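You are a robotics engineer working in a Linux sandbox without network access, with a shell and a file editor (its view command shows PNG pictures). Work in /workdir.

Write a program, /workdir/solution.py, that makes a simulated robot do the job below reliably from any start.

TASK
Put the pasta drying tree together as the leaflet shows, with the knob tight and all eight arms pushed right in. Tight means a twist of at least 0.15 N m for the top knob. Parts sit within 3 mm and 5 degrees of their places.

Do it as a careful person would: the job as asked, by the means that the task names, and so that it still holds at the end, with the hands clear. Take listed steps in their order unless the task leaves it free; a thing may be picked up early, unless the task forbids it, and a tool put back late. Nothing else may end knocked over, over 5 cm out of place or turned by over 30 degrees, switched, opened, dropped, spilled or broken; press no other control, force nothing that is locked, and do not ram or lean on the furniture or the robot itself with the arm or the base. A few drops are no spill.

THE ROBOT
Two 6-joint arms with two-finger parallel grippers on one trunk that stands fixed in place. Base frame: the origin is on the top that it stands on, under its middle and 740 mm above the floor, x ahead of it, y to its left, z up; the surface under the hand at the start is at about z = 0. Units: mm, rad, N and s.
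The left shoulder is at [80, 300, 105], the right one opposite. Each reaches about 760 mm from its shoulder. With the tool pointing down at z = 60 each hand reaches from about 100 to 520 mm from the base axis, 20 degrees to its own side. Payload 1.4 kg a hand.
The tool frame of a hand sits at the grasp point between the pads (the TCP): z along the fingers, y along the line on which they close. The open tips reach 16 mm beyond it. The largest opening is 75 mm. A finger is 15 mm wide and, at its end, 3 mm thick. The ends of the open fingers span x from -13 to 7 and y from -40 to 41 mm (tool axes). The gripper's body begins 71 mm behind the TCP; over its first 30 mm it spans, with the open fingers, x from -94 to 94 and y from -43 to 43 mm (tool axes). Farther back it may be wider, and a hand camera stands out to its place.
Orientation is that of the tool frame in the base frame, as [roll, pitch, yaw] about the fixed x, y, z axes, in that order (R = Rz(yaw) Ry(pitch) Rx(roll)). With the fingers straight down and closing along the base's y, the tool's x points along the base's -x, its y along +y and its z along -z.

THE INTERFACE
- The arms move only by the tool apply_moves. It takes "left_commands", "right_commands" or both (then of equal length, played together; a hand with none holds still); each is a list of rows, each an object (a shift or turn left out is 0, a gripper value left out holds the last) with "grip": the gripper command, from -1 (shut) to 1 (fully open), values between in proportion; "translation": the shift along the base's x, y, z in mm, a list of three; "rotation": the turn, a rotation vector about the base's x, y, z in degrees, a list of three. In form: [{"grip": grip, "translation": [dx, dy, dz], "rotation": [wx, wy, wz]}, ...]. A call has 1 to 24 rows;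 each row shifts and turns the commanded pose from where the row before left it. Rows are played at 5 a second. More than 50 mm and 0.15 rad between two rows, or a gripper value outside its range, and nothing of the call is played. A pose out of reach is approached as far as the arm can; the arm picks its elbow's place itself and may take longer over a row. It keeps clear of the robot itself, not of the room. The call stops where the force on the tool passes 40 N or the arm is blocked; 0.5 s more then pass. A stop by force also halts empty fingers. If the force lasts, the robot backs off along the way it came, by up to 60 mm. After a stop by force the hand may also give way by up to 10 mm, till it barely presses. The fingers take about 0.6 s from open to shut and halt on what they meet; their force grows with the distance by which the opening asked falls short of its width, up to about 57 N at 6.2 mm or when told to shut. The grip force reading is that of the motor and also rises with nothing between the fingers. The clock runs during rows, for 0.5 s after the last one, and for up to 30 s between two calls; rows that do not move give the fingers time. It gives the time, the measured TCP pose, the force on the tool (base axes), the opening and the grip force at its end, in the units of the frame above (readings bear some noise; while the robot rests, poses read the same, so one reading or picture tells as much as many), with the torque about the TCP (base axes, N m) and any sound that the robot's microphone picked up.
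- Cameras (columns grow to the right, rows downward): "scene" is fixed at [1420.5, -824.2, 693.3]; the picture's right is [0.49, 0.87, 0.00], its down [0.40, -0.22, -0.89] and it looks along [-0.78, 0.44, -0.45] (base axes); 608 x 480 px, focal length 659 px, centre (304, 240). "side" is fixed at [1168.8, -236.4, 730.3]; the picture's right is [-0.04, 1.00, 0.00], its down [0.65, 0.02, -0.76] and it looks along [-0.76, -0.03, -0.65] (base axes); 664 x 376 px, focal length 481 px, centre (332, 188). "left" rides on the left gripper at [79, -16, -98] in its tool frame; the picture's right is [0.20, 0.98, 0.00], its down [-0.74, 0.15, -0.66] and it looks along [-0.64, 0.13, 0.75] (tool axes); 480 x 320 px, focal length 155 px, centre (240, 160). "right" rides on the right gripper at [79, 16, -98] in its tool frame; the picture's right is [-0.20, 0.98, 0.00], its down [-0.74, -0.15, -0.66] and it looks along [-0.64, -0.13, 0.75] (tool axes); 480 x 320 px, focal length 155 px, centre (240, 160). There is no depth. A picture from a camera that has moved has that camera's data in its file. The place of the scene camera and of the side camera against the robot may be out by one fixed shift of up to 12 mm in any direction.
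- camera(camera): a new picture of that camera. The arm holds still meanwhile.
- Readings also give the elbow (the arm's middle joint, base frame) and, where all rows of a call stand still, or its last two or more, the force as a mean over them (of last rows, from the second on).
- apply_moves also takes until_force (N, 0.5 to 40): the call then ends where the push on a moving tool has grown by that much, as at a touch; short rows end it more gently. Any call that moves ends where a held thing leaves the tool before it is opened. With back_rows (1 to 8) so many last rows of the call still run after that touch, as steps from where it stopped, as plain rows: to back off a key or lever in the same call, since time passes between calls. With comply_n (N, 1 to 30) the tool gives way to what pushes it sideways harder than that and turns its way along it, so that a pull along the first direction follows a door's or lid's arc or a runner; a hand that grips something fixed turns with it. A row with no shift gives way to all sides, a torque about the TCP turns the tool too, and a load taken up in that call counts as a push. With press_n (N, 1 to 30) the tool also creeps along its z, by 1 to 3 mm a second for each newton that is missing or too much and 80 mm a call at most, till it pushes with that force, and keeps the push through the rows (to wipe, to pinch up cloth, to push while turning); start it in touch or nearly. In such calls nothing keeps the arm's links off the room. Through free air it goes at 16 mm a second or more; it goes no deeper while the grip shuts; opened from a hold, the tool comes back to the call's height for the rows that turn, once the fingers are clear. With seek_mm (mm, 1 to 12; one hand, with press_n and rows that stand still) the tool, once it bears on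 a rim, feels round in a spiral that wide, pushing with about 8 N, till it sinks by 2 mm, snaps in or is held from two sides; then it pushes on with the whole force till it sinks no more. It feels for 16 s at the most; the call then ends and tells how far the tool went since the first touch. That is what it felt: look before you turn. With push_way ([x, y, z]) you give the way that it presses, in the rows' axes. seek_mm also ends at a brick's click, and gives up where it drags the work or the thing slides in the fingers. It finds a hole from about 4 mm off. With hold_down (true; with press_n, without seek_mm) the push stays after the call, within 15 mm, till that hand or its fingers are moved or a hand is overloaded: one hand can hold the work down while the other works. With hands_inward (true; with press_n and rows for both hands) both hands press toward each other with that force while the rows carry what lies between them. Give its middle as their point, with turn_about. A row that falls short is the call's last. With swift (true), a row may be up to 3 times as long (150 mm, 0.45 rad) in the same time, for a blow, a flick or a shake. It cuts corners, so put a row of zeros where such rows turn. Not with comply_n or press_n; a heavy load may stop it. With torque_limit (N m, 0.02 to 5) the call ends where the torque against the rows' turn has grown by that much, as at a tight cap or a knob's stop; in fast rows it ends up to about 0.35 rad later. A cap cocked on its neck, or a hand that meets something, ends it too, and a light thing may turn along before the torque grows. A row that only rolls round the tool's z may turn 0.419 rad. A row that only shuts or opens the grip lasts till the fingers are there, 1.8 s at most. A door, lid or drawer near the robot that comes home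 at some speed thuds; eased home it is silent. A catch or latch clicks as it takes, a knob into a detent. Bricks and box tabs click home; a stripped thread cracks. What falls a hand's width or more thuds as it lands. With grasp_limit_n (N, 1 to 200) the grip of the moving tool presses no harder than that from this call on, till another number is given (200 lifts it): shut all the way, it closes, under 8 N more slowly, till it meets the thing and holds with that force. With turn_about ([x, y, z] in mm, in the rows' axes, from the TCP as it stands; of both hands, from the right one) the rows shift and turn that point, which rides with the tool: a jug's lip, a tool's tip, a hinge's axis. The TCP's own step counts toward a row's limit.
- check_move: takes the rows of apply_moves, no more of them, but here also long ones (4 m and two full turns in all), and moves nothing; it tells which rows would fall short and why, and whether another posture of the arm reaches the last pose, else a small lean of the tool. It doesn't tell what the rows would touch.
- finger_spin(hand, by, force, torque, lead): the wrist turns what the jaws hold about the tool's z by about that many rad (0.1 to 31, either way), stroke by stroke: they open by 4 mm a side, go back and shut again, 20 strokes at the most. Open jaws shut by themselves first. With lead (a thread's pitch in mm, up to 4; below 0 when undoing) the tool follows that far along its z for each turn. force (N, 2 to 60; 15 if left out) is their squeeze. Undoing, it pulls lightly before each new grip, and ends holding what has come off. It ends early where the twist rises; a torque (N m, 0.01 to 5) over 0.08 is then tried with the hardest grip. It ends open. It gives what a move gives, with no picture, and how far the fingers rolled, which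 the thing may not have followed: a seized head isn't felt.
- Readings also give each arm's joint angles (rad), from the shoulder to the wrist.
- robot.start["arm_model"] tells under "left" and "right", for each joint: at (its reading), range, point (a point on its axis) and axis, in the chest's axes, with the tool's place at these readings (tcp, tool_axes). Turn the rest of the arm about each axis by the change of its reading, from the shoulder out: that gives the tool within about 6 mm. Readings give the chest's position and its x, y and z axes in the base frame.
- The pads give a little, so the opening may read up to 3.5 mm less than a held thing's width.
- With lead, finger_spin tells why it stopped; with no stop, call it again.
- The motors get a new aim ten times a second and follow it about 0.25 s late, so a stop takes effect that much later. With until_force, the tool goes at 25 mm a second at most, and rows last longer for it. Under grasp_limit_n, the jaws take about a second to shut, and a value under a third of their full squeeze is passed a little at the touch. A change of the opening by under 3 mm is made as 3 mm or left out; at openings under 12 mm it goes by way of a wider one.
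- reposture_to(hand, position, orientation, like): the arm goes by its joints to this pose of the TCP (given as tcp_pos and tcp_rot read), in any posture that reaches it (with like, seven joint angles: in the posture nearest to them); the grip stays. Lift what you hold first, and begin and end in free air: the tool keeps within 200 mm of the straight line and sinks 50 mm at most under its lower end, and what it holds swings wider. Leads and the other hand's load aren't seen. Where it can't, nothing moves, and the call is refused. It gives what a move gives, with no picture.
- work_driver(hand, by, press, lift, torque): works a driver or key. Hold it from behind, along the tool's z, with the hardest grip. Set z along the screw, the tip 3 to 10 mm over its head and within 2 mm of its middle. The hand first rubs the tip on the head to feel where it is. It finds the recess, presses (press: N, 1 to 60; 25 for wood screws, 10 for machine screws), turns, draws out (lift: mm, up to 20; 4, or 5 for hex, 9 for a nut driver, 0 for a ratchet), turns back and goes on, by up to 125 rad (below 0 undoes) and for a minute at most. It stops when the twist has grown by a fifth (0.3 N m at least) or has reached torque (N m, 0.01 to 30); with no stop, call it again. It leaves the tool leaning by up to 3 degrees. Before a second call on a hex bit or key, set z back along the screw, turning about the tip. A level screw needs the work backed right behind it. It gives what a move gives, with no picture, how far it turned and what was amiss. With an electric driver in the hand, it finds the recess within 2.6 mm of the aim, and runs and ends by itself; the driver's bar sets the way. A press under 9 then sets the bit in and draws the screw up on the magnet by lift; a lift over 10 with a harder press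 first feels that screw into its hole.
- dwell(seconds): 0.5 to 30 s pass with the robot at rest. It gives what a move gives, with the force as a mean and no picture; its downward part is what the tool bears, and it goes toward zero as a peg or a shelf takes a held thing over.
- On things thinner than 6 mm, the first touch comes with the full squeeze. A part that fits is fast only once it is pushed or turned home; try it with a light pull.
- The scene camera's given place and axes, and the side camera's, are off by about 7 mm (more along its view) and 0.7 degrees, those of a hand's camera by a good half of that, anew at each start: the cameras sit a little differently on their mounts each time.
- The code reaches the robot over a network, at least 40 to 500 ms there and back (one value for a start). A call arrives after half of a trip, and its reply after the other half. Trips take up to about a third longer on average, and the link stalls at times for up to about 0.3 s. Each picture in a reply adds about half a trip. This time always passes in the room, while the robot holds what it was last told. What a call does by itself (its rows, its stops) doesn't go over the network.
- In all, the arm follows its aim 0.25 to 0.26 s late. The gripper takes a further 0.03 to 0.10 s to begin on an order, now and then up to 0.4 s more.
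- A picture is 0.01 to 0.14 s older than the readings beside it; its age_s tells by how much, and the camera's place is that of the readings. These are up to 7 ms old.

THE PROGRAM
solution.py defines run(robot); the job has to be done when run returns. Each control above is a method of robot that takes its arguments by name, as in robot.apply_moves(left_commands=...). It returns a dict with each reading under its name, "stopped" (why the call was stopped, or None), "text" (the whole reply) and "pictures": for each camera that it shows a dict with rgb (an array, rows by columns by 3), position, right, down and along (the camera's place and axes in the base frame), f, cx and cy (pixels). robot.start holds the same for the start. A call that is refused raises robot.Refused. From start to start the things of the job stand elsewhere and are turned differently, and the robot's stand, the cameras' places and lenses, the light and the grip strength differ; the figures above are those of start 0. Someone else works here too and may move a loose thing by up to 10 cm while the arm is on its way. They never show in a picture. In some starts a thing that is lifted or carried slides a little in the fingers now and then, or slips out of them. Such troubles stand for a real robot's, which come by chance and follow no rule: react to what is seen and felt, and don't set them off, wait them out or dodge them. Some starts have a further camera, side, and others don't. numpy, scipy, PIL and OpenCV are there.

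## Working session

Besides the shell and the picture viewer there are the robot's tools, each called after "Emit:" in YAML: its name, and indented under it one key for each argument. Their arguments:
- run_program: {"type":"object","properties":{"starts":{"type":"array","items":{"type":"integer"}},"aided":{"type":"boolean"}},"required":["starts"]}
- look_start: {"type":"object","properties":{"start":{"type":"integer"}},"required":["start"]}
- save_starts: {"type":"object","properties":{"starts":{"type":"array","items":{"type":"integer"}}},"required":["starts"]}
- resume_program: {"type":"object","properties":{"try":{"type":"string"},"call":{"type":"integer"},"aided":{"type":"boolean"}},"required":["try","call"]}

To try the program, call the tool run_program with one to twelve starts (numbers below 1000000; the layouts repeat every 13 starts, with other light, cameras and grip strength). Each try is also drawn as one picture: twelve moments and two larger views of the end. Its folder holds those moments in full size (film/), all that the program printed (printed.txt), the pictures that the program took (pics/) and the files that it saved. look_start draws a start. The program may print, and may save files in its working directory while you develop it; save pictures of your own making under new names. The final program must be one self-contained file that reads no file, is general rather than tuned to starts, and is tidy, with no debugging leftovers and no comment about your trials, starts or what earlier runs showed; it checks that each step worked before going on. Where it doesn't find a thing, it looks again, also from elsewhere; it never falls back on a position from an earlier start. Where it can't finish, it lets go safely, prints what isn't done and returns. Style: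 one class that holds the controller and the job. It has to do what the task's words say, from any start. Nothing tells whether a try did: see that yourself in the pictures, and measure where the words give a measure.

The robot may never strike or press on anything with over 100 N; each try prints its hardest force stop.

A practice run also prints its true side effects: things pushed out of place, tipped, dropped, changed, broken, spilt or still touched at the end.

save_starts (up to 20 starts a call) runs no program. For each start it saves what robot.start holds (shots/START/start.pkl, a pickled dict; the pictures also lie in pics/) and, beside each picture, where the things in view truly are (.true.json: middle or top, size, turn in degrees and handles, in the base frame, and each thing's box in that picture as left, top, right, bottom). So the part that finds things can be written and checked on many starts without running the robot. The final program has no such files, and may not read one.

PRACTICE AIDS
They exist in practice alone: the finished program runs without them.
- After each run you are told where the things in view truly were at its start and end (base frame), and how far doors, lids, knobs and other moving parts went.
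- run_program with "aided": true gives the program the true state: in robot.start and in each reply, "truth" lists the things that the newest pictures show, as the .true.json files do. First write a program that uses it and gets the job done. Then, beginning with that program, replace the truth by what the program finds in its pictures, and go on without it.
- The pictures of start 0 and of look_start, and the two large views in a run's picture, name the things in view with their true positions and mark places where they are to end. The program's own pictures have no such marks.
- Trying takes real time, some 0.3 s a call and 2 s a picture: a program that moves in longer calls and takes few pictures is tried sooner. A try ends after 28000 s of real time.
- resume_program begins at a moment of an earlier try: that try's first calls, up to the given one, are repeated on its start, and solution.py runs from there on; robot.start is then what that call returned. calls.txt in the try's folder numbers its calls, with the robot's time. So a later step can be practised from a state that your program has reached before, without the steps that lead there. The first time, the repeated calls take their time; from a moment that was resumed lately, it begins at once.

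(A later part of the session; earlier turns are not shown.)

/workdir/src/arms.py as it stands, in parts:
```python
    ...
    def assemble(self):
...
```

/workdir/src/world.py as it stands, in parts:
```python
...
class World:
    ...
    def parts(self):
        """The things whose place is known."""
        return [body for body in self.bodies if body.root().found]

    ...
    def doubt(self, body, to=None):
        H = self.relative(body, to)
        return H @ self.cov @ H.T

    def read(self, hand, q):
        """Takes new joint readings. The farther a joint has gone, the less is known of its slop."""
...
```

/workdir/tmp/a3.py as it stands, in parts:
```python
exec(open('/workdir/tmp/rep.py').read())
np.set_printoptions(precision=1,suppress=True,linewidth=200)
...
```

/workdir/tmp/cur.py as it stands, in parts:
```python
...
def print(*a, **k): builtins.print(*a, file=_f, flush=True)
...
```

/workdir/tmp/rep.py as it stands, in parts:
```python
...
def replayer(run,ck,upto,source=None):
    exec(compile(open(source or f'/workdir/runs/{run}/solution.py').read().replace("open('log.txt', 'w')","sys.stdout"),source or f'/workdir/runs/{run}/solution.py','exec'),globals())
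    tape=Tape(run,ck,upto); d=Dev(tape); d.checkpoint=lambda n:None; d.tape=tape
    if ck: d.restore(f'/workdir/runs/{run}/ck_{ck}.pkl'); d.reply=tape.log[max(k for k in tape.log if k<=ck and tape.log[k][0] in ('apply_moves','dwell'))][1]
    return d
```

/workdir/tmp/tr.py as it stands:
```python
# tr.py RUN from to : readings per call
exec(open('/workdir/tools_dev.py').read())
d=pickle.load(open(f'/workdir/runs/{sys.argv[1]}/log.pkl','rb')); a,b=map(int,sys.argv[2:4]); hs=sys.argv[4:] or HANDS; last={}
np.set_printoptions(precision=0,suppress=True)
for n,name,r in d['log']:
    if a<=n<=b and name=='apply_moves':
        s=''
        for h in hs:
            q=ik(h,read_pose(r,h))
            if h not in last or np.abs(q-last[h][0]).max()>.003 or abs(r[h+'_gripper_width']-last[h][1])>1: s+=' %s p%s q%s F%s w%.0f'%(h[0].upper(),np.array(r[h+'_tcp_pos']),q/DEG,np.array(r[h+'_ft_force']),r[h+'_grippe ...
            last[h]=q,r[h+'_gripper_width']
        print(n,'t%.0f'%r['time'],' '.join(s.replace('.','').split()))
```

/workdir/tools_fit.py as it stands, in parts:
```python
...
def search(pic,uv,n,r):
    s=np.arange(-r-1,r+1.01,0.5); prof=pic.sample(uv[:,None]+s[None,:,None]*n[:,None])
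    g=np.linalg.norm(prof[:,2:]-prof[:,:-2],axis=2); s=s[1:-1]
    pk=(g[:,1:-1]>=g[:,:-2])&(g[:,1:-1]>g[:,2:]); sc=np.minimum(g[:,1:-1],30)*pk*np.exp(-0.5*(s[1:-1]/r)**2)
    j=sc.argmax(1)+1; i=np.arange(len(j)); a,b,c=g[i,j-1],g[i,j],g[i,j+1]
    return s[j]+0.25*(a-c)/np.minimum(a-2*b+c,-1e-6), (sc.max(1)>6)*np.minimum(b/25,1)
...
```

View /workdir/tmp/m.png

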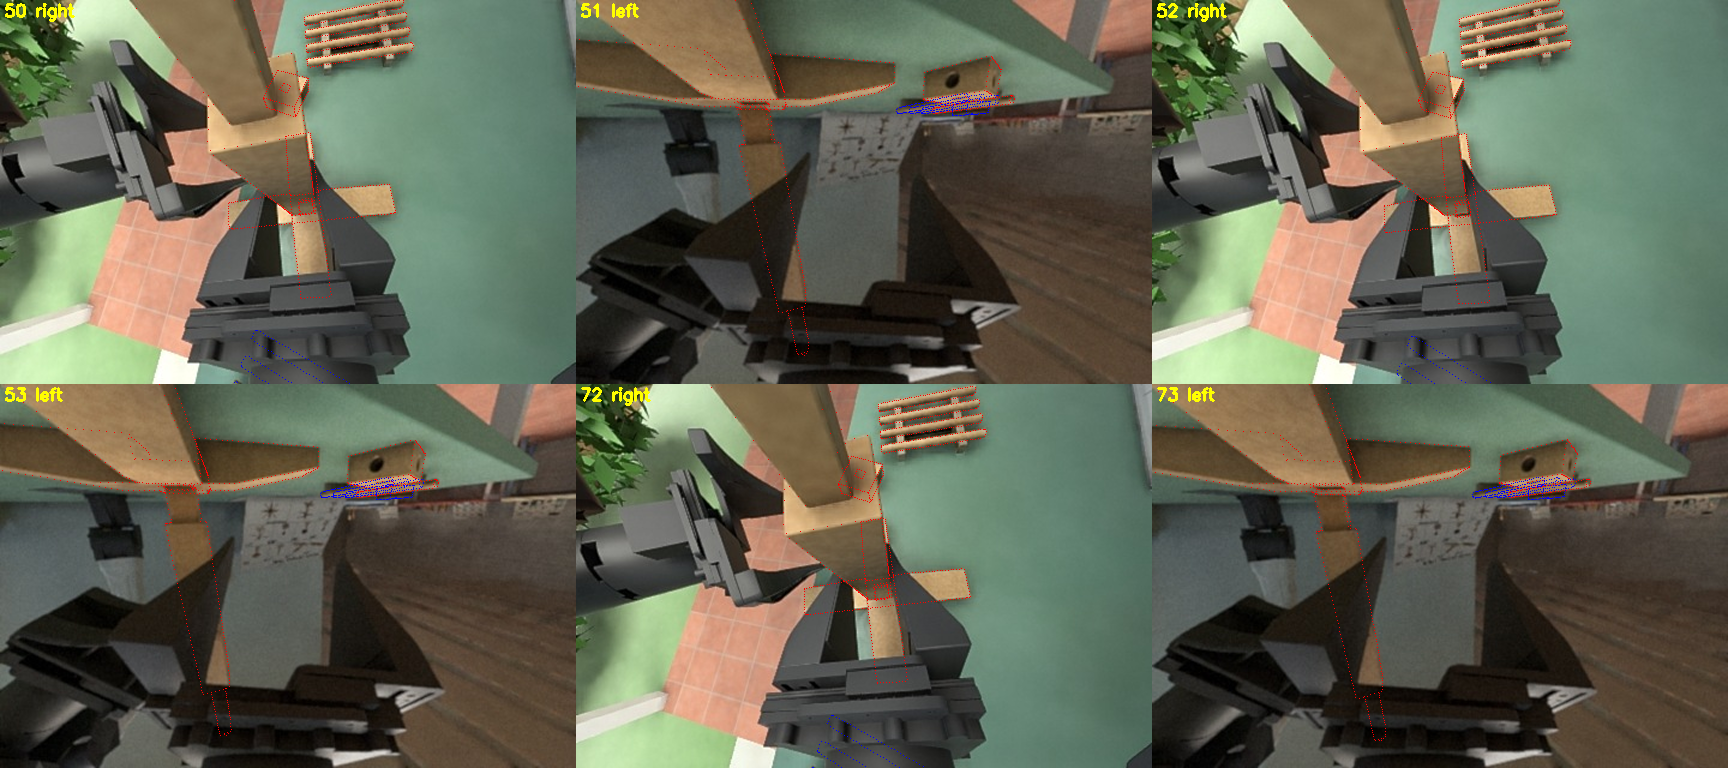

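```bash
cd /workdir && cat > tmp/ms.py <<'E'
import re,sys,glob
for run in sys.argv[1:]:
  for f in sorted(glob.glob(f'/workdir/runs/{run}_start*/log.txt')):
    cur=None; res=[]
    for l in open(f):
        m=re.search(r'MATE (.*?) (\[\'.*?\])',l)
        if m: cur=[m.group(1),len(eval(m.group(2))),0,0]; res.append(cur)
        if cur and 'looked' in l: cur[2]+=1
        if cur and 'centred' in l: cur[3]+=1
        if 'SEATED' in l or 'STEP' in l: cur=None
    print(f.split('/')[-2],' | '.join('%s c%d t%d/%d'%tuple(r) for r in res))
E
python3 tmp/ms.py 038 039; cat src/knob.py src/arms.py
```

```text
038_start14 upper foot c2 t4/6 | post c1 t6/12 | pale hub c2 t1/1 | collar c2 t1/1 | dark hub c2 t1/2 | knob c2 t4/10
038_start16 upper foot c2 t1/1 | post c1 t3/6 | pale hub c2 t1/1 | collar c2 t1/2 | dark hub c2 t1/2 | knob c2 t1/2
038_start17 upper foot c1 t6/10 | upper foot c1 t6/8 | upper foot c1 t1/2 | post c2 t3/3 | pale hub c2 t1/1 | collar c2 t1/2 | dark hub c2 t1/2 | knob c2 t1/2
038_start18 upper foot c1 t1/1 | post c2 t1/1 | pale hub c2 t1/1 | collar c2 t1/1 | dark hub c2 t1/3 | knob c2 t1/2
038_start19 upper foot c2 t2/4 | post c2 t4/4 | pale hub c2 t1/1 | collar c2 t1/1 | dark hub c2 t1/2 | knob c2 t1/2
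038_start20 upper foot c2 t3/3 | post c2 t6/9 | pale hub c2 t1/1 | collar c2 t1/2 | dark hub c2 t3/4 | knob c2 t1/2
038_start21 upper foot c2 t2/4 | post c2 t1/1 | pale hub c2 t1/1 | collar c2 t1/1 | dark hub c2 t1/2 | knob c2 t1/3
038_start22 upper foot c2 t2/2 | post c2 t1/2 | pale hub c2 t1/2 | collar c2 t1/2 | dark hub c2 t6/9 | dark hub c2 t6/9 | dark hub c2 t6/7 | dark hub c2 t6/7 | dark hub c2 t4/4 | knob c2 t1/2
038_start23 upper foot c2 t2/2 | post c2 t6/12 | pale hub c2 t1/1 | collar c2 t1/1 | dark hub c2 t1/1 | knob c2 t1/1
038_start24 upper foot c1 t4/6 | post c2 t2/4 | pale hub c2 t1/1 | collar c2 t1/1 | dark hub c2 t1/2 | knob c2 t1/1
038_start25 upper foot c2 t2/2 | post c2 t6/11 | post c1 t3/7 | pale hub c2 t1/1 | collar c2 t6/10 | collar c2 t6/17 | collar c2 t1/1 | dark hub c2 t1/1
038_start26 upper foot c2 t6/7 | upper foot c2 t6/8 | upper foot c2 t4/5 | post c2 t6/6 | pale hub c2 t1/1 | collar c2 t1/1 | dark hub c2 t1/2 | knob c2 t1/2
039_start27 upper foot c1 t1/1 | post c2 t6/14 | post c1 t1/3 | pale hub c2 t1/1 | collar c2 t1/1 | dark hub c2 t1/1 | knob c2 t1/2
039_start28 upper foot c2 t1/1 | post c2 t1/1 | pale hub c2 t1/1 | collar c2 t1/2 | dark hub c2 t1/1 | knob c2 t1/3
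039_start29 upper foot c2 t1/1 | post c2 t1/3 | pale hub c2 t1/1 | collar c2 t1/1 | dark hub c2 t1/3 | knob c2 t1/1
039_start30 upper foot c1 t2/3 | post c2 t2/2 | pale hub c2 t1/1 | collar c2 t1/1 | dark hub c2 t1/2 | knob c2 t1/1
039_start31 upper foot c1 t1/2 | post c2 t2/4 | pale hub c2 t1/1 | collar c2 t1/1 | dark hub c2 t1/1 | knob c2 t1/1
039_start32 upper foot c2 t2/2 | post c2 t1/3 | pale hub c2 t1/1 | collar c2 t1/3 | dark hub c2 t1/2 | knob c2 t1/2
039_start33 upper foot c2 t1/2 | post c2 t6/16 | post c2 t5/13 | pale hub c2 t2/3 | collar c2 t1/2
039_start34 upper foot c2 t1/2 | post c2 t3/4 | pale hub c2 t1/1 | collar c2 t1/3 | dark hub c2 t1/2 | knob c2 t1/1
039_start35 upper foot c1 t1/1 | post c2 t1/2 | pale hub c2 t1/2 | collar c2 t1/2 | dark hub c2 t1/2 | knob c2 t1/2
039_start36 upper foot c2 t1/1 | post c2 t1/2 | pale hub c2 t1/1 | collar c2 t1/1 | dark hub c2 t1/1 | knob c2 t1/1
039_start37 upper foot c1 t1/3 | post c2 t1/3 | pale hub c2 t1/2 | collar c2 t1/1 | dark hub c2 t1/2 | knob c2 t1/1

    # ------------------------------------------------------------ the knob

    KNOB_HOME, KNOB_GAPE, STEP = 292, 56, 5 * DEG
    KNOB_GRASPS = shift(z=22) @ ry(np.pi - np.arange(50, 95, 10) * DEG)
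    TIGHT, DRAG = 0.25, 0.10  # N m: the twist aimed for, and the least that the wrists' friction adds to its reading

    def arc(self, hand, axis, grasps):
        """The tool poses, in clockwise order, of the grasp that can go farthest round an upright axis."""
        count = round(2 * np.pi / self.STEP)
        tools = axis @ rz(-circle(count))[:, None] @ grasps
        flat, scene = tools.reshape(-1, 4, 4), self.room.scene([self.world.part['knob']])
        cost = self.strain(hand, np.array([flat, moved(flat, 22 * EZ)]), self.KNOB_GAPE, scene)
        runs = np.zeros((2 * count, len(grasps)), int)
        for i, row in enumerate(np.tile(cost.reshape(count, -1) < max(4, cost.min() + 3), (2, 1))):
            runs[i] = (runs[i - 1] + 1) * row
        end, best = np.unravel_index(runs.argmax(), runs.shape)
        return tools[np.arange(end - min(runs.max(), 26) + 1, end + 1) % count, best]

    def start_knob(self):
        """Sets the knob on its stud and gives it a first turn."""
        world, joint = self.world, self.JOINTS['knob']
        knob, post = world.part['knob'], world.part['post']
        self.locate(post)
        top = world.place(post) @ joint.seat
        hand = self.fetch(knob, top, 22 * EZ)
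        arc = self.arc(hand, top, inv(knob.pose)[None])
        ends = np.array([arc @ shift(z=-self.BACK)])
        arc = arc[:1 + np.flatnonzero(np.isfinite(self.strain(hand, ends, self.KNOB_GAPE, None))).max(initial=-1)][-13:]
        self.say('first turn', len(arc)) #D
        if len(arc) < 5:
            self.put(hand, self.spots(knob, 400))
            raise Failure("the knob can't be turned as it is held")
        seats = inv(world.place(post)) @ arc @ knob.pose
        cameras = self.mate(hand, joint, seats[0])
        with suppress(Failure):
            self.slide(hand, *(world.place(post) @ moved(seats[1:], -2 * EZ) @ inv(knob.pose)))
        self.seat(knob, joint, cameras)

    def brace(self, hand, reserved):
        """The best grasp for holding the post still, clear of reserved balls, and its cost."""
        post = self.world.part['post']
        poses, _, costs, _ = post.shape.grasps
        grasps = (post.shape.symmetries[:, None] @ poses).reshape(-1, 4, 4)
        tools = self.world.place(post) @ grasps
        cost = np.tile(costs, 4) + self.fitness(hand, tools, 0.1 * EZ, 28, self.room.scene([post]))
        if (fit := np.isfinite(cost)).any():
            cost[fit] -= 0.3 * self.room.rooms(hand, ik(hand, tools[fit]), hand_balls(hand, 50), None, [reserved])[:, 3]
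        return cost.min(), grasps[cost.argmin()]

    def tighten(self):
        """Screws the knob down with one hand while the other holds the post."""
        world, knob, plans = self.world, self.world.part['knob'], []
        self.locate(knob)
        for hand in HANDS:
            if len(arc := self.arc(hand, world.place(knob), self.KNOB_GRASPS)):
                cost, grasp = self.brace(OTHER[hand], self.arm_at(hand, arc[::3]))
                plans.append((cost + 150 / len(arc) + 3 * len(self.room.shunned[hand]), hand, grasp))
                self.say('TIGHTEN', hand, len(arc), cost) #D
        cost, hand, grasp = min(plans, key=lambda plan: plan[0], default=(np.inf, None, None))
        if np.isinf(cost):
            raise Failure('there is no way to turn the knob')
        self.grip(hand, self.KNOB_GAPE)
        self.park(hand)
        self.take(OTHER[hand], world.part['post'], grasp, 28, 50, 40)
        self.bracing = OTHER[hand]
        try:
            self.visit_knob(hand)
        finally:
            self.bracing = None
            self.release(OTHER[hand], 50)
            world.jog(knob)
        self.tight = True

    def visit_knob(self, hand):
        """Brings the fingers round the knob, screws it down and takes them away again."""
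        world, knob = self.world, self.world.part['knob']
        arc = inv(world.place(knob)) @ self.arc(hand, world.place(knob), self.KNOB_GRASPS)
        self.say('arc', len(arc)) #D
        if len(arc) < 6:
            self.working = hand, self.posture(hand)
            raise Failure('there is no room to turn the knob')
        middle = len(arc) // 2
        entries = np.array([moved(arc[middle] @ shift(z=-back), up * EZ) for back, up in ((30, 30), (0, 40), (50, 0))])
        entry = entries[self.strain(hand, world.place(knob) @ entries[None], 75, self.room.scene()).argmin()]
        self.travel(hand, world.place(knob) @ entry, world.place(knob) @ arc[middle])
        world.jog(knob)
        self.expect(knob, hand)
        try:
            self.slide(hand, *(world.place(knob) @ np.array([entry, *arc[middle::-1]])))
            self.screw(hand, arc)
        finally:
            self.grip(hand, self.KNOB_GAPE)
            at = gap(world.place(knob) @ arc, world.place(hand))[1].argmin()
            way = arc[np.linspace(at, middle, abs(at - middle) + 1).astype(int)]
            self.back_out(hand, *(world.place(knob) @ np.array([*way, entry])))

    def screw(self, hand, arc):
        """Turns the knob stroke by stroke, from the arc's start, until both wrists feel that it is tight."""
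        world, knob = self.world, self.world.part['knob']
        drags, hard = [self.DRAG], 0
        for _ in range(round(10 * 2 * np.pi / self.STEP / (len(arc) - 1))):
            world.jog(knob, 0.5)
            world.loosen(knob, sigmas((0, 0, 0.1), 0))
            self.expect(knob, hand)
            self.realign(hand)
            for allowed in (2.5, 3.5, 4.5):
                miss, turn = gap(world.place(hand), world.place(knob) @ arc[0])
                if miss > allowed or turn > allowed * DEG:
                    self.settle(hand, world.place(knob) @ arc[0])
            self.say(' stroke', untwist(inv(world.place(knob) @ arc[0]) @ world.place(hand)) * U, knob.pose[:3, 3], self.true('knob')) #D
            if not 29 < self.grip(hand, 0, 45 if hard < 2 else 200) < 37:
                if world.opening[hand] < 20 and knob.misses > 1:
                    world.lose(knob)
                raise Failure('the fingers missed the knob')
            down = knob.pose[2, 3] < self.KNOB_HOME + 1.8
            for stretch in np.array_split(arc[1:], len(arc) // 6 if down or hard else 1):
                self.slide(hand, *(world.place(knob) @ stretch), pace=30)
                reading = (self.reply[hand + '_moment'][2] - self.reply[OTHER[hand] + '_moment'][2]) / 2
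                torque = reading - max(self.DRAG, np.median(drags))
                self.say('   twist %.2f' % torque, self.reply[hand + '_moment'][2], self.reply[OTHER[hand] + '_moment'][2], self.reply[hand + '_ft_force']) #D
                if (down or hard > 1) and torque > (self.TIGHT if hard < 5 else 0.7 * self.TIGHT):
                    return
            self.grip(hand, self.KNOB_GAPE)
            if torque > 0.1:
                hard += 1
            else:
                drags.append(reading)
            knob.pose[2, 3] = max(knob.pose[2, 3] - (len(arc) - 1) * self.STEP / (2 * np.pi), self.KNOB_HOME - 0.3)
            self.slide(hand, *(world.place(knob) @ arc[-2::-1]), pace=40)
        raise Failure("the knob doesn't get tight")

    # ------------------------------------------------------------ the arms of the tree

    SOCKETS = rz(circle(4)) @ shift(29, 0, 13) @ ry(np.pi / 2)  # at the mouth, with z outward and x downward
    DEPTH = 17

    def mouth(self, socket):
        return self.world.place(self.world.part[socket[0]]) @ self.SOCKETS[socket[1]]

    def aim_at(self, socket):
        """The pose of a dowel that is right in a socket, and the way out of there."""
        mouth = self.mouth(socket)
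        return mouth @ shift(z=85 - self.DEPTH), 40 * mouth[:3, 2]

    def transfers(self, goals, starts):
        """What it costs to get a dowel to each rated goal from each rated start, directly or by way of the table."""
        leaving, taking = ([min(50, *(cost.min() for cost, _ in rated.values())) for rated in some]
                           for some in (goals, starts))
        direct = [[self.choose(self.world.dowels[0], start, goal)[0] for start in starts] for goal in goals]
        return np.minimum(direct, 40 + np.add.outer(leaving, taking))

    def pair(self):
        """The dowel and the socket to take next, such that those left over suit one another even if they come last."""
        world = self.world
        sockets = [socket for socket, dowel in self.arms.items() if not dowel]
        due = [socket for socket in sockets if socket[0] == sockets[0][0]]
        for hand, dowel in self.held.items():
            if dowel:
                return dowel, min(due, key=lambda socket: self.twins(hand, *self.aim_at(socket))[1].min())
        dowels = [dowel for dowel in world.dowels if not dowel.fitted]
        for dowel in dowels:
            self.locate(dowel)

        def crowd(filled):
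            return self.room.scene(dowels) + [(dowel.shape, self.aim_at(socket)[0]) for socket in filled]

        def rates_last(socket):
            others = set(due if socket in due else sockets) - {socket}
            return self.rates(dowels[0], *self.aim_at(socket), crowd(others))
        now = self.transfers([self.rates(dowels[-1], *self.aim_at(socket)) for socket in due],
                             [self.rates_here(loose) for loose in dowels])
        last = self.transfers([rates_last(socket) for socket in sockets],
                              [self.rates_here(loose, crowd(sockets)) for loose in dowels])
        last += 6 * ramp(np.array([norm((world.place(loose) - self.site)[:2, 3]) for loose in dowels]), 350, 150)

        def total(choice):
            rest = np.delete(np.delete(last, choice[0], 0), choice[1], 1)
            return now[choice] + 0.7 * rest[linear_sum_assignment(rest)].sum()
        i, j = min(np.ndindex(now.shape), key=total)
        self.say('PAIR', sockets[i], world.dowels.index(dowels[j]), '%.1f' % now[i, j], last[linear_sum_assignment(last)].round()) #D
        return dowels[j], sockets[i]

    def add_arm(self):
        self.locate(self.world.part['post'])
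        dowel, socket = self.pair()
        self.plant(self.fetch(dowel, *self.aim_at(socket)), socket)

    def plant(self, hand, socket):
        """Pushes the held dowel into a socket, following the tree as it gives way, until it goes no deeper."""
        world, dowel, hub = self.world, self.held[hand], self.world.part[socket[0]]
        mouth = self.mouth(socket)
        seat = inv(mouth) @ self.twin(hand, *self.aim_at(socket))
        tip, lift = apply(inv(seat), -self.DEPTH * EZ), 0.6

        def tool(depth):
            return self.mouth(socket) @ moved(seat, (-lift * (depth < 9), 0, self.DEPTH - depth)) @ inv(dowel.pose)

        def offset():
            """How far the dowel's tip is above, beside and inside the mouth."""
            return apply(inv(self.mouth(socket)) @ world.place(dowel), tip) * [-1, 1, -1]

        def look():
            world.jog(hub, 0.9)
            world.jog(dowel, 0.4)
            self.look(*cameras)
            self.say('  pushed', offset(), self.truth_in(hub, self.SOCKETS[socket[1]])) #D
            return offset()[2]

        def push():
            """Pushes from just before the mouth. True if the tip gets to the bottom."""
            start, before = self.mouth(socket), 0
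            self.ease(hand, tool(5))
            for count in range(11):
                depth = look()
                short, given = self.DEPTH - depth, -(inv(start) @ self.mouth(socket))[2, 3]
                self.say('   given %.1f' % given) #D
                if (short < 0.7 and given > 2) or (short < 2 and depth - before < 1 and given > 6):
                    return True
                if given > 20 or (depth < 0 and (given > 12 or count > 3)):
                    break
                goal, before = tool(depth + np.clip(13 - given, 1, 6)), depth
                self.slide(hand, blend(world.place(hand), goal, np.array(0.45)))
                self.settle(hand, goal, 0.8)
            return False

        def insert():
            for _ in range(3):
                self.slide(hand, tool(-8))
                self.centre(hand, partial(tool, -8), tip, mouth[:3, 2], cameras)
                sag = self.sag[hand].copy()
                try:
                    if push():
                        return
                finally:
                    self.sag[hand] = sag
                self.slide(hand, moved(world.place(hand), (20 + max(offset()[2], 0)) * mouth[:3, 2]))
                look()
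            raise Failure("an arm doesn't go right in")

        planned = tool(-30)
        self.travel(hand, planned, tool(25))
        self.examine(hand)
        across = unit(np.cross(world.place(world.cameras[hand])[:3, 3] - mouth[:3, 3], mouth[:3, 2]))
        cameras = self.watch(hand, apply(mouth, np.outer((2, 14, 40), EZ)),
                             [tool(-30), tool(25), tool(20) @ shift(z=-self.BACK)], 110,
                             lambda away: 3 * (away @ across) ** 2 - 3 * (away @ mouth[:3, 2] - 0.45) ** 2)
        self.expect(hub, *cameras)
        self.say('PLANT', hand, socket, cameras, offset(), ik(hand, tool(0)) / DEG) #D
        if gap(planned, tool(-30))[0] > 25 or gap(planned, tool(-30))[1] > 15 * DEG:
            raise Failure('the tree has moved')
        try:
            self.slide(hand, tool(-24))
            insert()
        except Failure:
            if self.held[hand]:
                self.back_out(hand, tool(-30))
            world.jog(hub)
            raise
        pivot = self.SOCKETS[socket[1]] @ shift(z=-8)
        world.reset(dowel, hub, pivot @ ry(3 * DEG) @ shift(z=93 - self.DEPTH), sigmas((0.2, 0.2, 1.5), 0.1),
                    scatter(sigmas((0, 0, 0.3), (0.3, 0.3, 0)), shift(z=-76)))
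        world.loosen(dowel, sigmas(0, (1, 1, 0)), world.place(hub) @ pivot)
        self.release(hand, self.gape(12, mouth[:3, 2]))
        world.jog(hub)
        self.expect(dowel, *cameras)
        self.say('PLANTED', socket, '%.1f' % self.depth(socket, dowel), self.truth_in(hub, self.SOCKETS[socket[1]])) #D
        self.arms[socket], dowel.fitted, self.checked = dowel, True, False

    def depth(self, socket, dowel):
        return -(inv(self.mouth(socket)) @ self.world.place(dowel) @ shift(z=-85))[2, 3]

    def check_arms(self):
        """Looks at each arm once more; one that is gone or has crept out has to be put in again."""
        world = self.world
        for dowel in self.arms.values():
            world.loosen(dowel, sigmas((0, 0, 2.5), 0))
        seen = Counter()
        for socket, dowel in self.arms.items():
            for _ in range(2):
                if seen[dowel] < 2:
                    seen.update(self.look_at(apply(self.mouth(socket), 70 * EZ), 170, 300))
        for socket, dowel in self.arms.items():
            self.say('CHECK', socket, seen[dowel], dowel.misses, '%.1f' % self.depth(socket, dowel), self.truth_in(world.part[socket[0]], self.SOCKETS[socket[1]])) #D
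            gone = not seen[dowel] and dowel.misses > 1
            if gone or self.depth(socket, dowel) < self.DEPTH - 3.7:
                self.arms[socket], dowel.fitted = None, False
            if gone:
                world.lose(dowel)
        self.checked = True

    # ------------------------------------------------------------ the job

    def todo(self):
        """The steps that aren't done yet, in the leaflet's order."""
        part = self.world.part
        steps = [('look over the table', self.explored, self.explore),
                 ('lay the lower foot', part['lower foot'].fitted, self.lay_foot)]
        steps += [(f'fit the {name}', part[name].fitted, self.start_knob if name == 'knob' else partial(self.fit, name))
                  for name in self.JOINTS]
        steps += [('tighten the knob', self.tight, self.tighten)]
        steps += [(f'push in arm {i + 1}', i < sum(map(bool, self.arms.values())), self.add_arm) for i in range(8)]
        steps += [('check the arms', self.checked, self.check_arms)]
        return [(name, step) for name, done, step in steps if not done]

    def recover(self):
        """Gets the arms out of the way after a failure, and takes a fresh look."""
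        world = self.world
        if self.working:
            self.room.shunned[self.working[0]].append(self.working[1])
        self.call('dwell', seconds=1)
        with suppress(Failure):
            self.check_holds()
        if self.explored:
            for hand in HANDS:
                with suppress(Failure):
                    self.park(hand)
            self.look(*world.cameras)

    def finish(self):
        """Puts down what is still held and draws both arms back."""
        for hand in HANDS if self.explored else ():
            for _ in range(3):
                with suppress(Failure):
                    if self.held[hand]:
                        self.put(hand, self.spots(self.held[hand], 400))
                    self.park(hand)
                    break

    def assemble(self):
        tries, failure = Counter(), None
        while (todo := self.todo()) and tries[todo[0][0]] < self.TRIES:
            name, step = todo[0]
            tries[name] += 1
            self.say('STEP', name, tries[name]) #D
            try:
                if failure:
                    self.recover()
                self.working = None
                step()
                self.room.forgive()
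                failure = None
            except Failure as error:
                failure = error
                self.say('FAILURE', error) #D
        self.finish()
        if todo:
            print(f"Not done: {', '.join(name for name, _ in todo)}.", f'At the last try {failure}.' if failure else '')


def run(robot):
    Assembler(robot).assemble()
```

```bash
cd /workdir && grep -h "" /dev/null; for f in runs/03[4-9]_start*/log.txt; do grep -H -A1 "left the tool" $f | grep -v "^--" | cut -c1-140; done; grep -H "slipped" runs/03[4-9]_start*/log.txt | cut -c1-140; cat tmp/bg.txt; for s in 29 30 37; do :; done; ./st 039_start29 'push in arm 3 1' | cut -c1-200 | tail -20; ./st 039_start32 'fit the collar 1' | cut -c1-260; ./st 039_start37 'fit the knob 1' | cut -c1-260
```

```text
runs/034_start10/log.txt:  | 96 apply_moves stopped in row 7 (right hand): the held thing left the tool; the commanded pose is now the measu
runs/034_start10/log.txt-[96 #36 t=208] FAILURE the post slipped out of the fingers
runs/034_start8/log.txt:  | 74 apply_moves stopped in row 10 (right hand): the held thing left the tool; the commanded pose is now the measu
runs/034_start8/log.txt-[74 #27 t=142] FAILURE the upper foot slipped out of the fingers
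runs/038_start16/log.txt:  | 552 apply_moves stopped in row 1 (left hand): the held thing left the tool; the commanded pose is now the measu
runs/038_start16/log.txt-[557 #124 t=1191] FAILURE the fingers missed the knob
runs/039_start32/log.txt:  | 56 apply_moves stopped in row 6 (right hand): the held thing left the tool; the commanded pose is now the measu
runs/039_start32/log.txt-[56 #21 t=115] FAILURE the upper foot slipped out of the fingers
runs/039_start33/log.txt:  | 513 apply_moves stopped in row 7 (right hand): the held thing left the tool; the commanded pose is now the meas
runs/039_start33/log.txt-[513 #163 t=948] FAILURE the dark hub slipped out of the fingers
runs/034_start10/log.txt:[96 #36 t=208] FAILURE the post slipped out of the fingers
runs/034_start8/log.txt:[74 #27 t=142] FAILURE the upper foot slipped out of the fingers
runs/039_start32/log.txt:[56 #21 t=115] FAILURE the upper foot slipped out of the fingers
runs/039_start33/log.txt:[513 #163 t=948] FAILURE the dark hub slipped out of the fingers
[658 #158] STEP push in arm 3 1
[658 #158] PAIR ('pale hub', 0) 5 14.8 [35. 4. 5. 34. 10. 6.]
[658 #158] FETCH dowel direct 14.8 right detour 47.2 (30.3, 'right', array([ 260.29, -176.48, 6. ]))
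[658 #158] TAKE right dowel [ 2.81 10.51 -5.07 42.26 -55.07 66.33] [-16.84 61.11 44.57 50.75 -17.46 113.06]
[664 #161] FAILURE the dowel doesn't show
[198 #74] STEP fit the collar 1
[198 #74] FETCH collar direct 8.3 right detour inf None
[198 #74] TAKE right collar [ -5.66 0. 20.66 0. 135.01 0. ] [ 86.53 14.83 121.6 1.84 -19.71 -20.47]
[206 #75] hover [ 0.29 -0.15 -0.24 -0.47 -0.04 -0.45] [0.46 0.26 0.31 0.21 0.18 2.57]
 | 217 apply_moves None ["right hand out of reach, approached as far as the arm can: row 5 (row 5: the arm would meet the robot's body; short by 5.0 
 | 218 apply_moves None ["right hand out of reach, approached as far as the arm can: row 1 (row 1: the arm would meet the robot's body; short by 9.0 
 | 219 apply_moves None ["right hand out of reach, approached as far as the arm can: row 1 (row 1: the arm would meet the robot's body; short by 10.0
[219 #80] FAILURE the collar isn't where it was
[267 #90] STEP fit the knob 1
[267 #90] FETCH knob direct 9.4 left detour inf None
[267 #90] TAKE left knob [ 0. 0. 22. 97.53 97.53 -45.48] [-125.37 -19.33 157.83 -8.28 -5.49 -4.63]
 | 277 check_move None ["left hand would fall short: row 3, 4, 5, 6, 7, 8, 9, 10, 11, 12, 13, 14, 15, 16, 17 (row 3: the arm would meet the robot's b
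[282 #91] hover [ 0.19 0.7 -0.26 -0.01 0. -0.02] [0.44 1.01 0.57 0.29 0.3 5.01]
[287 #92] at grasp [ 1.45 0.96 0.87 -0.11 0.04 0. ]
[291 #93] lifted 32.6 [ 4.78 -0.02 -0.21 -0.05 1.32 0.06] [0.33 0.98 0.49 1.29 0.48 0.54]
[291 #93] first turn 2
[292 #93] FAILURE there is no free way for the left arm
```

```bash
cd /workdir && C=3 K=1.1 ./py tmp/sh.py 039_start32 75 76 78 && cp tmp/m.png tmp/m1.png && C=3 K=1.1 ./py tmp/sh.py 039_start29 159 160 161 && ./py -c "
import cv2,numpy as np
cv2.imwrite('/workdir/tmp/m.png',np.vstack([cv2.imread('/workdir/tmp/m1.png'),cv2.imread('/workdir/tmp/m.png')]))"; ./py tmp/tr.py 039_start32 200 220 right; ./st 039_start32 'fit the collar 2' | cut -c1-200 | head; ./st 039_start37 'fit the knob 2' | cut -c1-200 | head -20; ./st 039_start29 'push in arm 3 2' | cut -c1-200 | head -8
```

```text
75 right call 206 collar(np.float64(0.93), 176)
76 right call 211 collar(np.float64(0.34), 102)
78 right call 213 collar(np.float64(0.39), 99)
159 right call 662 upper foot(np.float64(0.8), 208)
160 right call 663 upper foot(np.float64(0.81), 209)
161 right call 664 upper foot(np.float64(0.79), 208)
200 t453 R p[ 291 -145 257] q[ 13 -18 100 65 -48 -45] F[-0 1 -3] w58
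201 t454 
203 t460 R p[61 85 62] q[ 82 3 125 12 -24 -22] F[1 0 2] w58
205 t461 R p[61 85 62] q[ 82 3 125 12 -24 -22] F[ 2 -0 2] w58
208 t464 R p[ 50 108 41] q[ 84 9 123 6 -23 -20] F[ 0 -4 1] w58
210 t466 R p[ 40 121 22] q[ 86 14 122 2 -22 -19] F[ 1 -4 -0] w58
216 t468 
217 t470 R p[51 96 46] q[ 84 6 125 7 -23 -21] F[-0 4 -0] w58
218 t471 R p[51 93 45] q[ 84 6 126 8 -23 -21] F[-1 3 -1] w58
219 t472 
[219 #80] STEP fit the collar 2
[227 #82] event side found collar 0.97 False [ 49.04 136.13 15. ]
[229 #84] FETCH collar direct 11.5 right detour inf None
[229 #84] TAKE right collar [ -4.45 -2.57 21.13 -36.44 136.01 13.26] [ 83.08 24.59 102.41 31.24 -34.43 -54.77]
[234 #85] hover [-1.45 -0.36 1.26 -0.82 -0.07 -0.94] [0.9 0.47 0.41 0.24 0.23 2.6 ]
[239 #86] at grasp [-1.07 0.47 0.29 0.17 0.06 -0.17]
[243 #87] lifted 34.8 [-1.3 -0.04 0.46 0.02 0.29 -0.01] [0.71 0.43 0.34 0.48 0.53 0.53]
[250 #90] MATE collar ['right', 'left'] [-1. 1.13 84.59] [ 37.44 -12.88 91.3 61.83 -4.32 -5.38]
[256 #92] centred 1.6
[264 #94] centred 1.8
[292 #93] STEP fit the knob 2
[305 #98] put knob [ 0.68 -0.89 1.21 -0.31 0.08 0.13]
[308 #99] FETCH knob direct 2.4 right detour inf None
[308 #99] TAKE right knob [ -3.06 0. 24.57 0. 130.01 0. ] [ 20.43 22.58 112.74 -1.16 -22.68 -20.52]
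[312 #100] hover [ 0. -0.11 -0.01 0.34 -0. 0.28] [0.61 0.32 0.36 0.18 0.13 1.11]
[315 #101] at grasp [-0.17 -0.41 1.12 -0.39 -0.05 0.05]
[318 #102] lifted 33.1 [ 1.92 0.02 0.64 0.01 0.28 -0.02] [0.97 0.28 0.35 0.47 1.4 0.53]
[318 #102] first turn 11
[324 #105] MATE knob ['right', 'left'] [ 1.32 -1.61 26.2 ] [ 29.31 -7.04 73.36 70.61 -29.95 -27.92]
[334 #107] centred 0.9
[336 #107] eased -4 (0, 0) [ 1. -1.25 -1.29] [1.9, 0.3, 3.4]
[338 #109] looked [ 0.23 -0.73 -0.96]
[344 #111] SEATED knob 0 [ 0.07 0.04 -0.93 0.05 0.08 0. ] []
[664 #161] STEP push in arm 3 2
[672 #165] PAIR ('pale hub', 0) 6 17.9 [38. 5. 6. 37. 10. 4.]
[672 #165] FETCH dowel direct 17.9 right detour 41.7 (24.7, 'right', array([ 291.96, -381.76, 6. ]))
[672 #165] TAKE right dowel [ 2.92 10.89 -29.1 45.46 -59.24 64.92] [-16.68 49.49 63.96 44.91 -12.73 112.79]
[676 #166] hover [ 0.07 0.01 0.02 -0.02 0. -0. ] [0.24 0.55 0.39 0.12 0.15 0.26]
[679 #167] at grasp [-0.98 0.95 0.65 0.04 -0.17 0.12]
[682 #168] lifted 11.2 [-1.36 0.1 1.18 0.02 -1.17 -0.18] [0.26 0.86 0.97 0.98 0.25 0.52]
[690 #171] PLANT right ('pale hub', 0) ['right', 'left'] [ -3.71 0.54 -31.97] [ 61.76 -14.75 112.02 45.38 34.36 -73.96]
```

View /workdir/tmp/m.png

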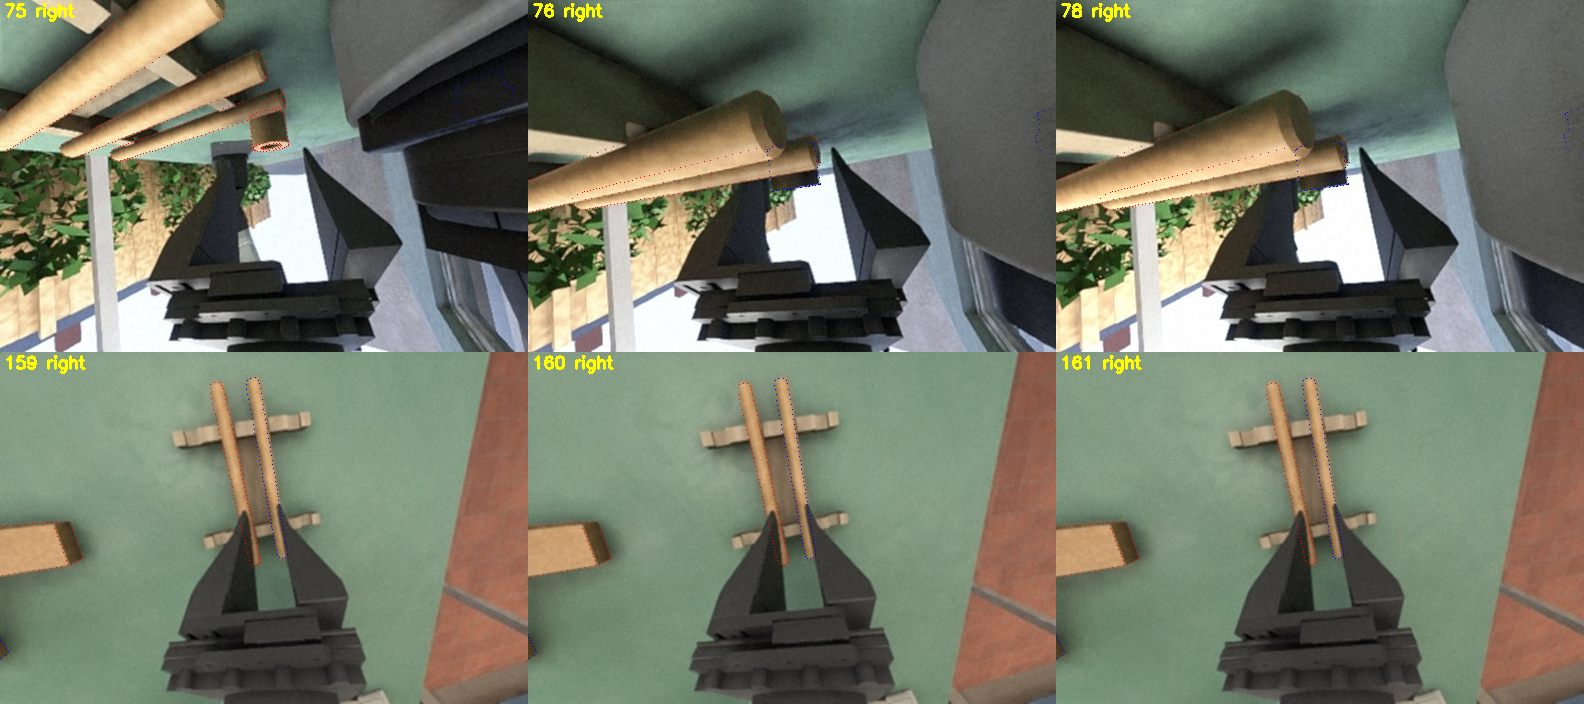

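```bash
cd /workdir && cat src/picture.py; cat > tmp/a6.py <<'E'
exec(open('/workdir/tmp/rep.py').read())
d=replayer('039_start29',658,662)
W=d.world; sp=W.see_parts
def see_parts(name,picture,parts,*a,**k):
    r=sp(name,picture,parts,*a,**k); print([ (p.name,W.bodies.index(p)) for p in parts][:3],len(parts),r,W.fits.get(parts[0]),np.sqrt(np.diag(W.doubt(parts[0],W.cameras[name])))*U); return r
W.see_parts=see_parts
try: d.assemble()
except Stop as e: print(e)
E
./py tmp/a6.py | cut -c1-200
```

```text
# ---------------------------------------------------------------- pictures

def ramp(value, zero, one):
    return np.clip((value - zero) / (one - zero), 0, 1)


class Picture:
    """A camera picture with its pinhole model; the pose has x right, y down and z along the view."""

    WAYS = 8

    def __init__(self, shot):
        self.image = cv2.GaussianBlur(np.asarray(shot['rgb'], np.float32), (0, 0), 0.6)
        self.f = shot['f']
        self.centre = np.array([shot['cx'] - 0.5, shot['cy'] - 0.5])
        self.size = np.array(self.image.shape[1::-1])
        u, _, vt = np.linalg.svd(np.stack([shot['right'], shot['down'], shot['along']], 1))
        self.pose = pose(u @ vt, shot['position'])
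        red, green, blue = np.log(self.image + 4).transpose(2, 0, 1)
        self.tones = np.stack([red - green, blue - green, green], -1)
        self.gain = 1 / np.clip(cv2.blur(self.image.mean(2), (5, 5)) / 80, 0.35, 1)
        across, down = (cv2.Sobel(self.image, cv2.CV_32F, i, 1 - i) * self.gain[..., None] / 8 for i in (1, 0))
        xx, xy, yy = (np.sum(a * b, 2) for a, b in ((across, across), (across, down), (down, down)))
        steps = [np.sqrt(np.abs(np.cos(a) ** 2 * xx + np.sin(2 * a) * xy + np.sin(a) ** 2 * yy), dtype=np.float32)
                 for a in circle(self.WAYS) / 2]
        self.edges = np.array([cv2.GaussianBlur(ramp(step - steps[i - self.WAYS // 2], 1.0, 9.0), (0, 0), 1.0)
                               for i, step in enumerate(steps)])
        self.colours = {}

    def classify(self, table):
        """Tells wood, table and robot apart, given the table's tones in this camera."""
        red, blue, light = (self.tones - np.float32(table)).transpose(2, 0, 1)
        glare = ramp(self.image[..., 0], 238, 248) * ramp(blue, 0.09, 0.03)
        wood = np.maximum(glare, ramp(red - 0.7 * blue, 0.2, 0.34) * ramp(red, 0.1, 0.2))
        self.colours = {'wood': wood, 'pale': wood * ramp(light, -2.6, -2.1),
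                        'dark': np.maximum(wood * ramp(light, 0.2, -0.1), ramp(light, -0.9, -1.3)),
                        'robot': ramp(light, 0.0, -0.4) * ramp(red, 0.42, 0.32),
                        'table': ramp(np.hypot(red, 0.8 * blue), 0.11, 0.07) * ramp(light, -1.3, -1.0)}

    def project(self, points):
        return self.centre + self.f * points[..., :2] / np.maximum(points[..., 2:], 1e-3)

    def inside(self, pixels, border=2):
        return np.all((pixels >= border) & (pixels <= self.size - 1 - border), -1)

    def sample(self, image, pixels):
        pixels = np.ascontiguousarray(pixels, np.float32)
        return cv2.remap(image, pixels, None, cv2.INTER_LINEAR, borderMode=cv2.BORDER_REPLICATE)

    def on_plane(self, camera, height=0.0):
        """Where each pixel's ray meets a level plane; far away if it doesn't."""
        flat = (np.stack(np.meshgrid(*map(np.arange, self.size)), -1) - self.centre) / self.f
        rays = flat @ camera[:3, :2].T + camera[:3, 2]
        return camera[:2, 3] + rays[..., :2] * (camera[2, 3] - height) / np.maximum(-rays[..., 2:], 1e-3)


class Outline:
    """The edges that a shape shows in a picture, and their fit to that picture."""

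    def __init__(self, picture, shape, X, hidden):
        """X is the shape's pose in the camera's frame; hidden tells which points there other things cover."""
        self.picture, self.shape = picture, shape
        eye = inv(X)[:3, 3]
        P, D, out = shape.contours(eye)
        seen = apply(X, P)
        pixels = picture.project(seen)
        length = norm(picture.project(apply(X, P + D)) - pixels)
        keep = np.flatnonzero((seen[:, 2] > 20) & picture.inside(pixels, 4) & (length > 0.05))
        spacing = max(1.5, length[keep].sum() / 260)
        keep = keep[np.diff(np.cumsum(length[keep]) // spacing, prepend=-1) > 0]
        keep = keep[~shape.hides(eye, P[keep])]
        keep = keep[~hidden(seen[keep])]
        self.points, self.steps, self.outward = P[keep], D[keep], out[keep]
        self.lengths = np.maximum(length[keep], spacing)
        self.outer = self.outward.any(1)
        self.length = self.lengths.sum()

    def at(self, X):
        """Pixels, outward normals, and how the pixels follow a small move of the shape."""
        picture, seen = self.picture, apply(X, self.points)
        pixels = picture.project(seen)
        lens = np.concatenate([np.tile(picture.f * np.eye(2), (len(seen), 1, 1)),
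                               (picture.centre - pixels)[..., None]], 2) @ X[:3, :3] / seen[:, 2, None, None]
        normals = unit(np.einsum('nij,nj->ni', lens, self.steps))[:, ::-1] * [1, -1]
        normals[np.einsum('ni,nij,nj->n', normals, lens, self.outward) < 0] *= -1
        return pixels, normals, np.concatenate([lens, np.cross(self.points[:, None], lens)], 2)

    def spread(self, X, cov):
        """The ways in which the pose is unsure (columns, one sigma each), and the pixels that each amounts to."""
        _, normals, flow = self.at(X)
        rows = np.einsum('ni,nij->nj', normals, flow)
        root = np.linalg.cholesky(cov + 1e-12 * np.eye(6))
        sizes, ways = np.linalg.eigh(root.T @ rows.T @ rows @ root / len(rows))
        return root @ ways, np.sqrt(sizes.clip(0))

    def guesses(self, X, cov, rng):
        """The few poses within the uncertainty at which the outline lies best on edges."""
        ways, sizes = self.spread(X, cov)
        if sizes[-1] < 0.7:
            return [X]
        picture, some = self.picture, slice(None, None, 1 + len(self.points) // 70)
        pixels, normals, flow = (a[some] for a in self.at(X))
        draws = 1.3 * rng.standard_normal((int(min(9000, 3 * np.prod(1 + 3 * sizes))), 6)) * (sizes > 0.35)
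        draws[0] = 0
        shifted = pixels + (draws @ (flow @ ways).reshape(-1, 6).T).reshape(len(draws), -1, 2)
        u, v = np.clip(np.rint(shifted).astype(np.int32), 0, picture.size - 1).transpose(2, 0, 1)
        way = np.rint(np.arctan2(normals[:, 1], normals[:, 0]) / np.pi * picture.WAYS).astype(int) % picture.WAYS
        colour = picture.sample(picture.colours[self.shape.colour], shifted - 1.5 * normals * self.outer[some, None])
        score = np.mean((0.25 + picture.edges[way, v, u]) * colour, 1) - 0.004 * np.sum(draws ** 2, 1)
        found = []
        for _ in range(3):
            best = draws[score.argmax()]
            found.append(X @ twist(ways @ best))
            score[norm((draws - best) * sizes) < 2.5] = -1
            if score.max() < 0:
                break
        return found

    def offsets(self, pixels, normals, reach):
        """How far along its normal each point finds an edge, and how clear that edge is."""
        picture, along = self.picture, np.arange(-reach - 1, reach + 1.1, 0.5)
        profile = picture.sample(picture.image, pixels[:, None] + along[:, None] * normals[:, None])
        step = norm(profile[:, 2:] - profile[:, :-2]) * picture.sample(picture.gain, pixels[:, None])
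        peaks = (step[:, 1:-1] >= step[:, :-2]) & (step[:, 1:-1] > step[:, 2:])
        score = np.minimum(step[:, 1:-1], 30) * peaks * np.exp(-0.5 * (along[2:-2] / reach) ** 2)
        i, j = np.arange(len(score)), score.argmax(1)
        a, b, c = step[i, j], step[i, j + 1], step[i, j + 2]
        offset = along[j + 2] + np.clip(0.25 * (a - c) / np.minimum(a - 2 * b + c, -1e-6), -0.5, 0.5)
        inner = pixels + (offset - np.outer((1.5, 3), self.outer))[..., None] * normals
        colour = picture.sample(picture.colours[self.shape.colour], inner).max(0)
        return offset, ramp(score[i, j], 4, 14) * ramp(colour, 0.1, 0.5)

    def refine(self, X, prior, cov, reaches):
        """Draws the pose onto the edges. Gives it, the share of edges found, and what they tell of prior's error."""
        stiffness = np.linalg.inv(cov + 1e-12 * np.eye(6))
        for reach in reaches:
            pixels, normals, flow = self.at(X)
            offset, clear = self.offsets(pixels, normals, reach)
            rows, so_far, x = np.einsum('ni,nij->nj', normals, flow), untwist(inv(prior) @ X), np.zeros(6)
            for _ in range(3):
                weight = clear * np.minimum(self.lengths, 3) / (1 + ((offset - rows @ x) * 2.5 / reach) ** 2) ** 2
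                information, pull = rows.T @ (rows * weight[:, None]), rows.T @ (weight * offset)
                x = np.linalg.solve(information + stiffness, pull - stiffness @ so_far)
            X = X @ twist(x)
        worth = self.lengths * np.where(self.outer, 1, 0.35)
        share = np.sum(worth * ramp(clear, 0, 0.5) * ramp(np.abs(offset - rows @ x), 1.2, 0.6)) / worth.sum()
        return X, share, information, information @ so_far + pull


def match(picture, shape, X, cov, hidden, rng, outline=None):
    """Fits a shape whose pose in the camera's frame is about X. Gives what refine gives and the edges' length."""
    outline = outline or Outline(picture, shape, X, hidden)
    if outline.length < 20:
        return None
    fits = [outline.refine(guess, X, cov, (3, 2)) for guess in outline.guesses(X, cov, rng)]
    best = max(fits, key=lambda fit: fit[1])[0]
    if gap(best, X)[0] > 0.7 or gap(best, X)[1] > DEG:
        outline = Outline(picture, shape, best, hidden)
    return (*outline.refine(best, X, cov, (2, 1.5, 1.5)), outline.length) if outline.length >= 20 else None
[658 #0 t=0] STEP push in arm 3 1
[658 #0 t=0] PAIR ('pale hub', 0) 5 14.8 [35.  4.  5. 34. 10.  6.]
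[658 #0 t=0] FETCH dowel direct 14.8 right detour 47.2 (30.3, 'right', array([ 260.29, -176.48,    6.  ]))
[658 #0 t=0] TAKE right dowel [  2.81  10.51  -5.07  42.26 -55.07  66.33] [-16.84  61.11  44.57  50.75 -17.46 113.06]
[('upper foot', 5)] 1 0.8027185776442514 (0.8, 208) [0.77 0.69 0.84 0.16 0.18 0.34]
[('lower foot', 4)] 1 None None [0.84 0.86 0.83 0.18 0.16 0.36]
[('rack', 12), ('dowel', 18), ('dowel', 19)] 3 0.5914635597086721 (0.59, 585) [0.91 1.21 1.   0.18 0.2  0.25]
[('dowel', 19)] 1 0.6031088213163964 (0.6, 298) [0.21 0.61 0.43 0.14 0.13 0.27]
[('dowel', 18)] 1 0.5728249879549099 (0.57, 286) [0.26 0.63 0.48 0.14 0.15 0.28]
[('rack', 12), ('dowel', 18), ('dowel', 19)] 3 0.6167579957849708 (0.62, 587) [4.01 4.04 0.63 0.16 0.16 2.81]
(663, 'camera', 'camera')
```

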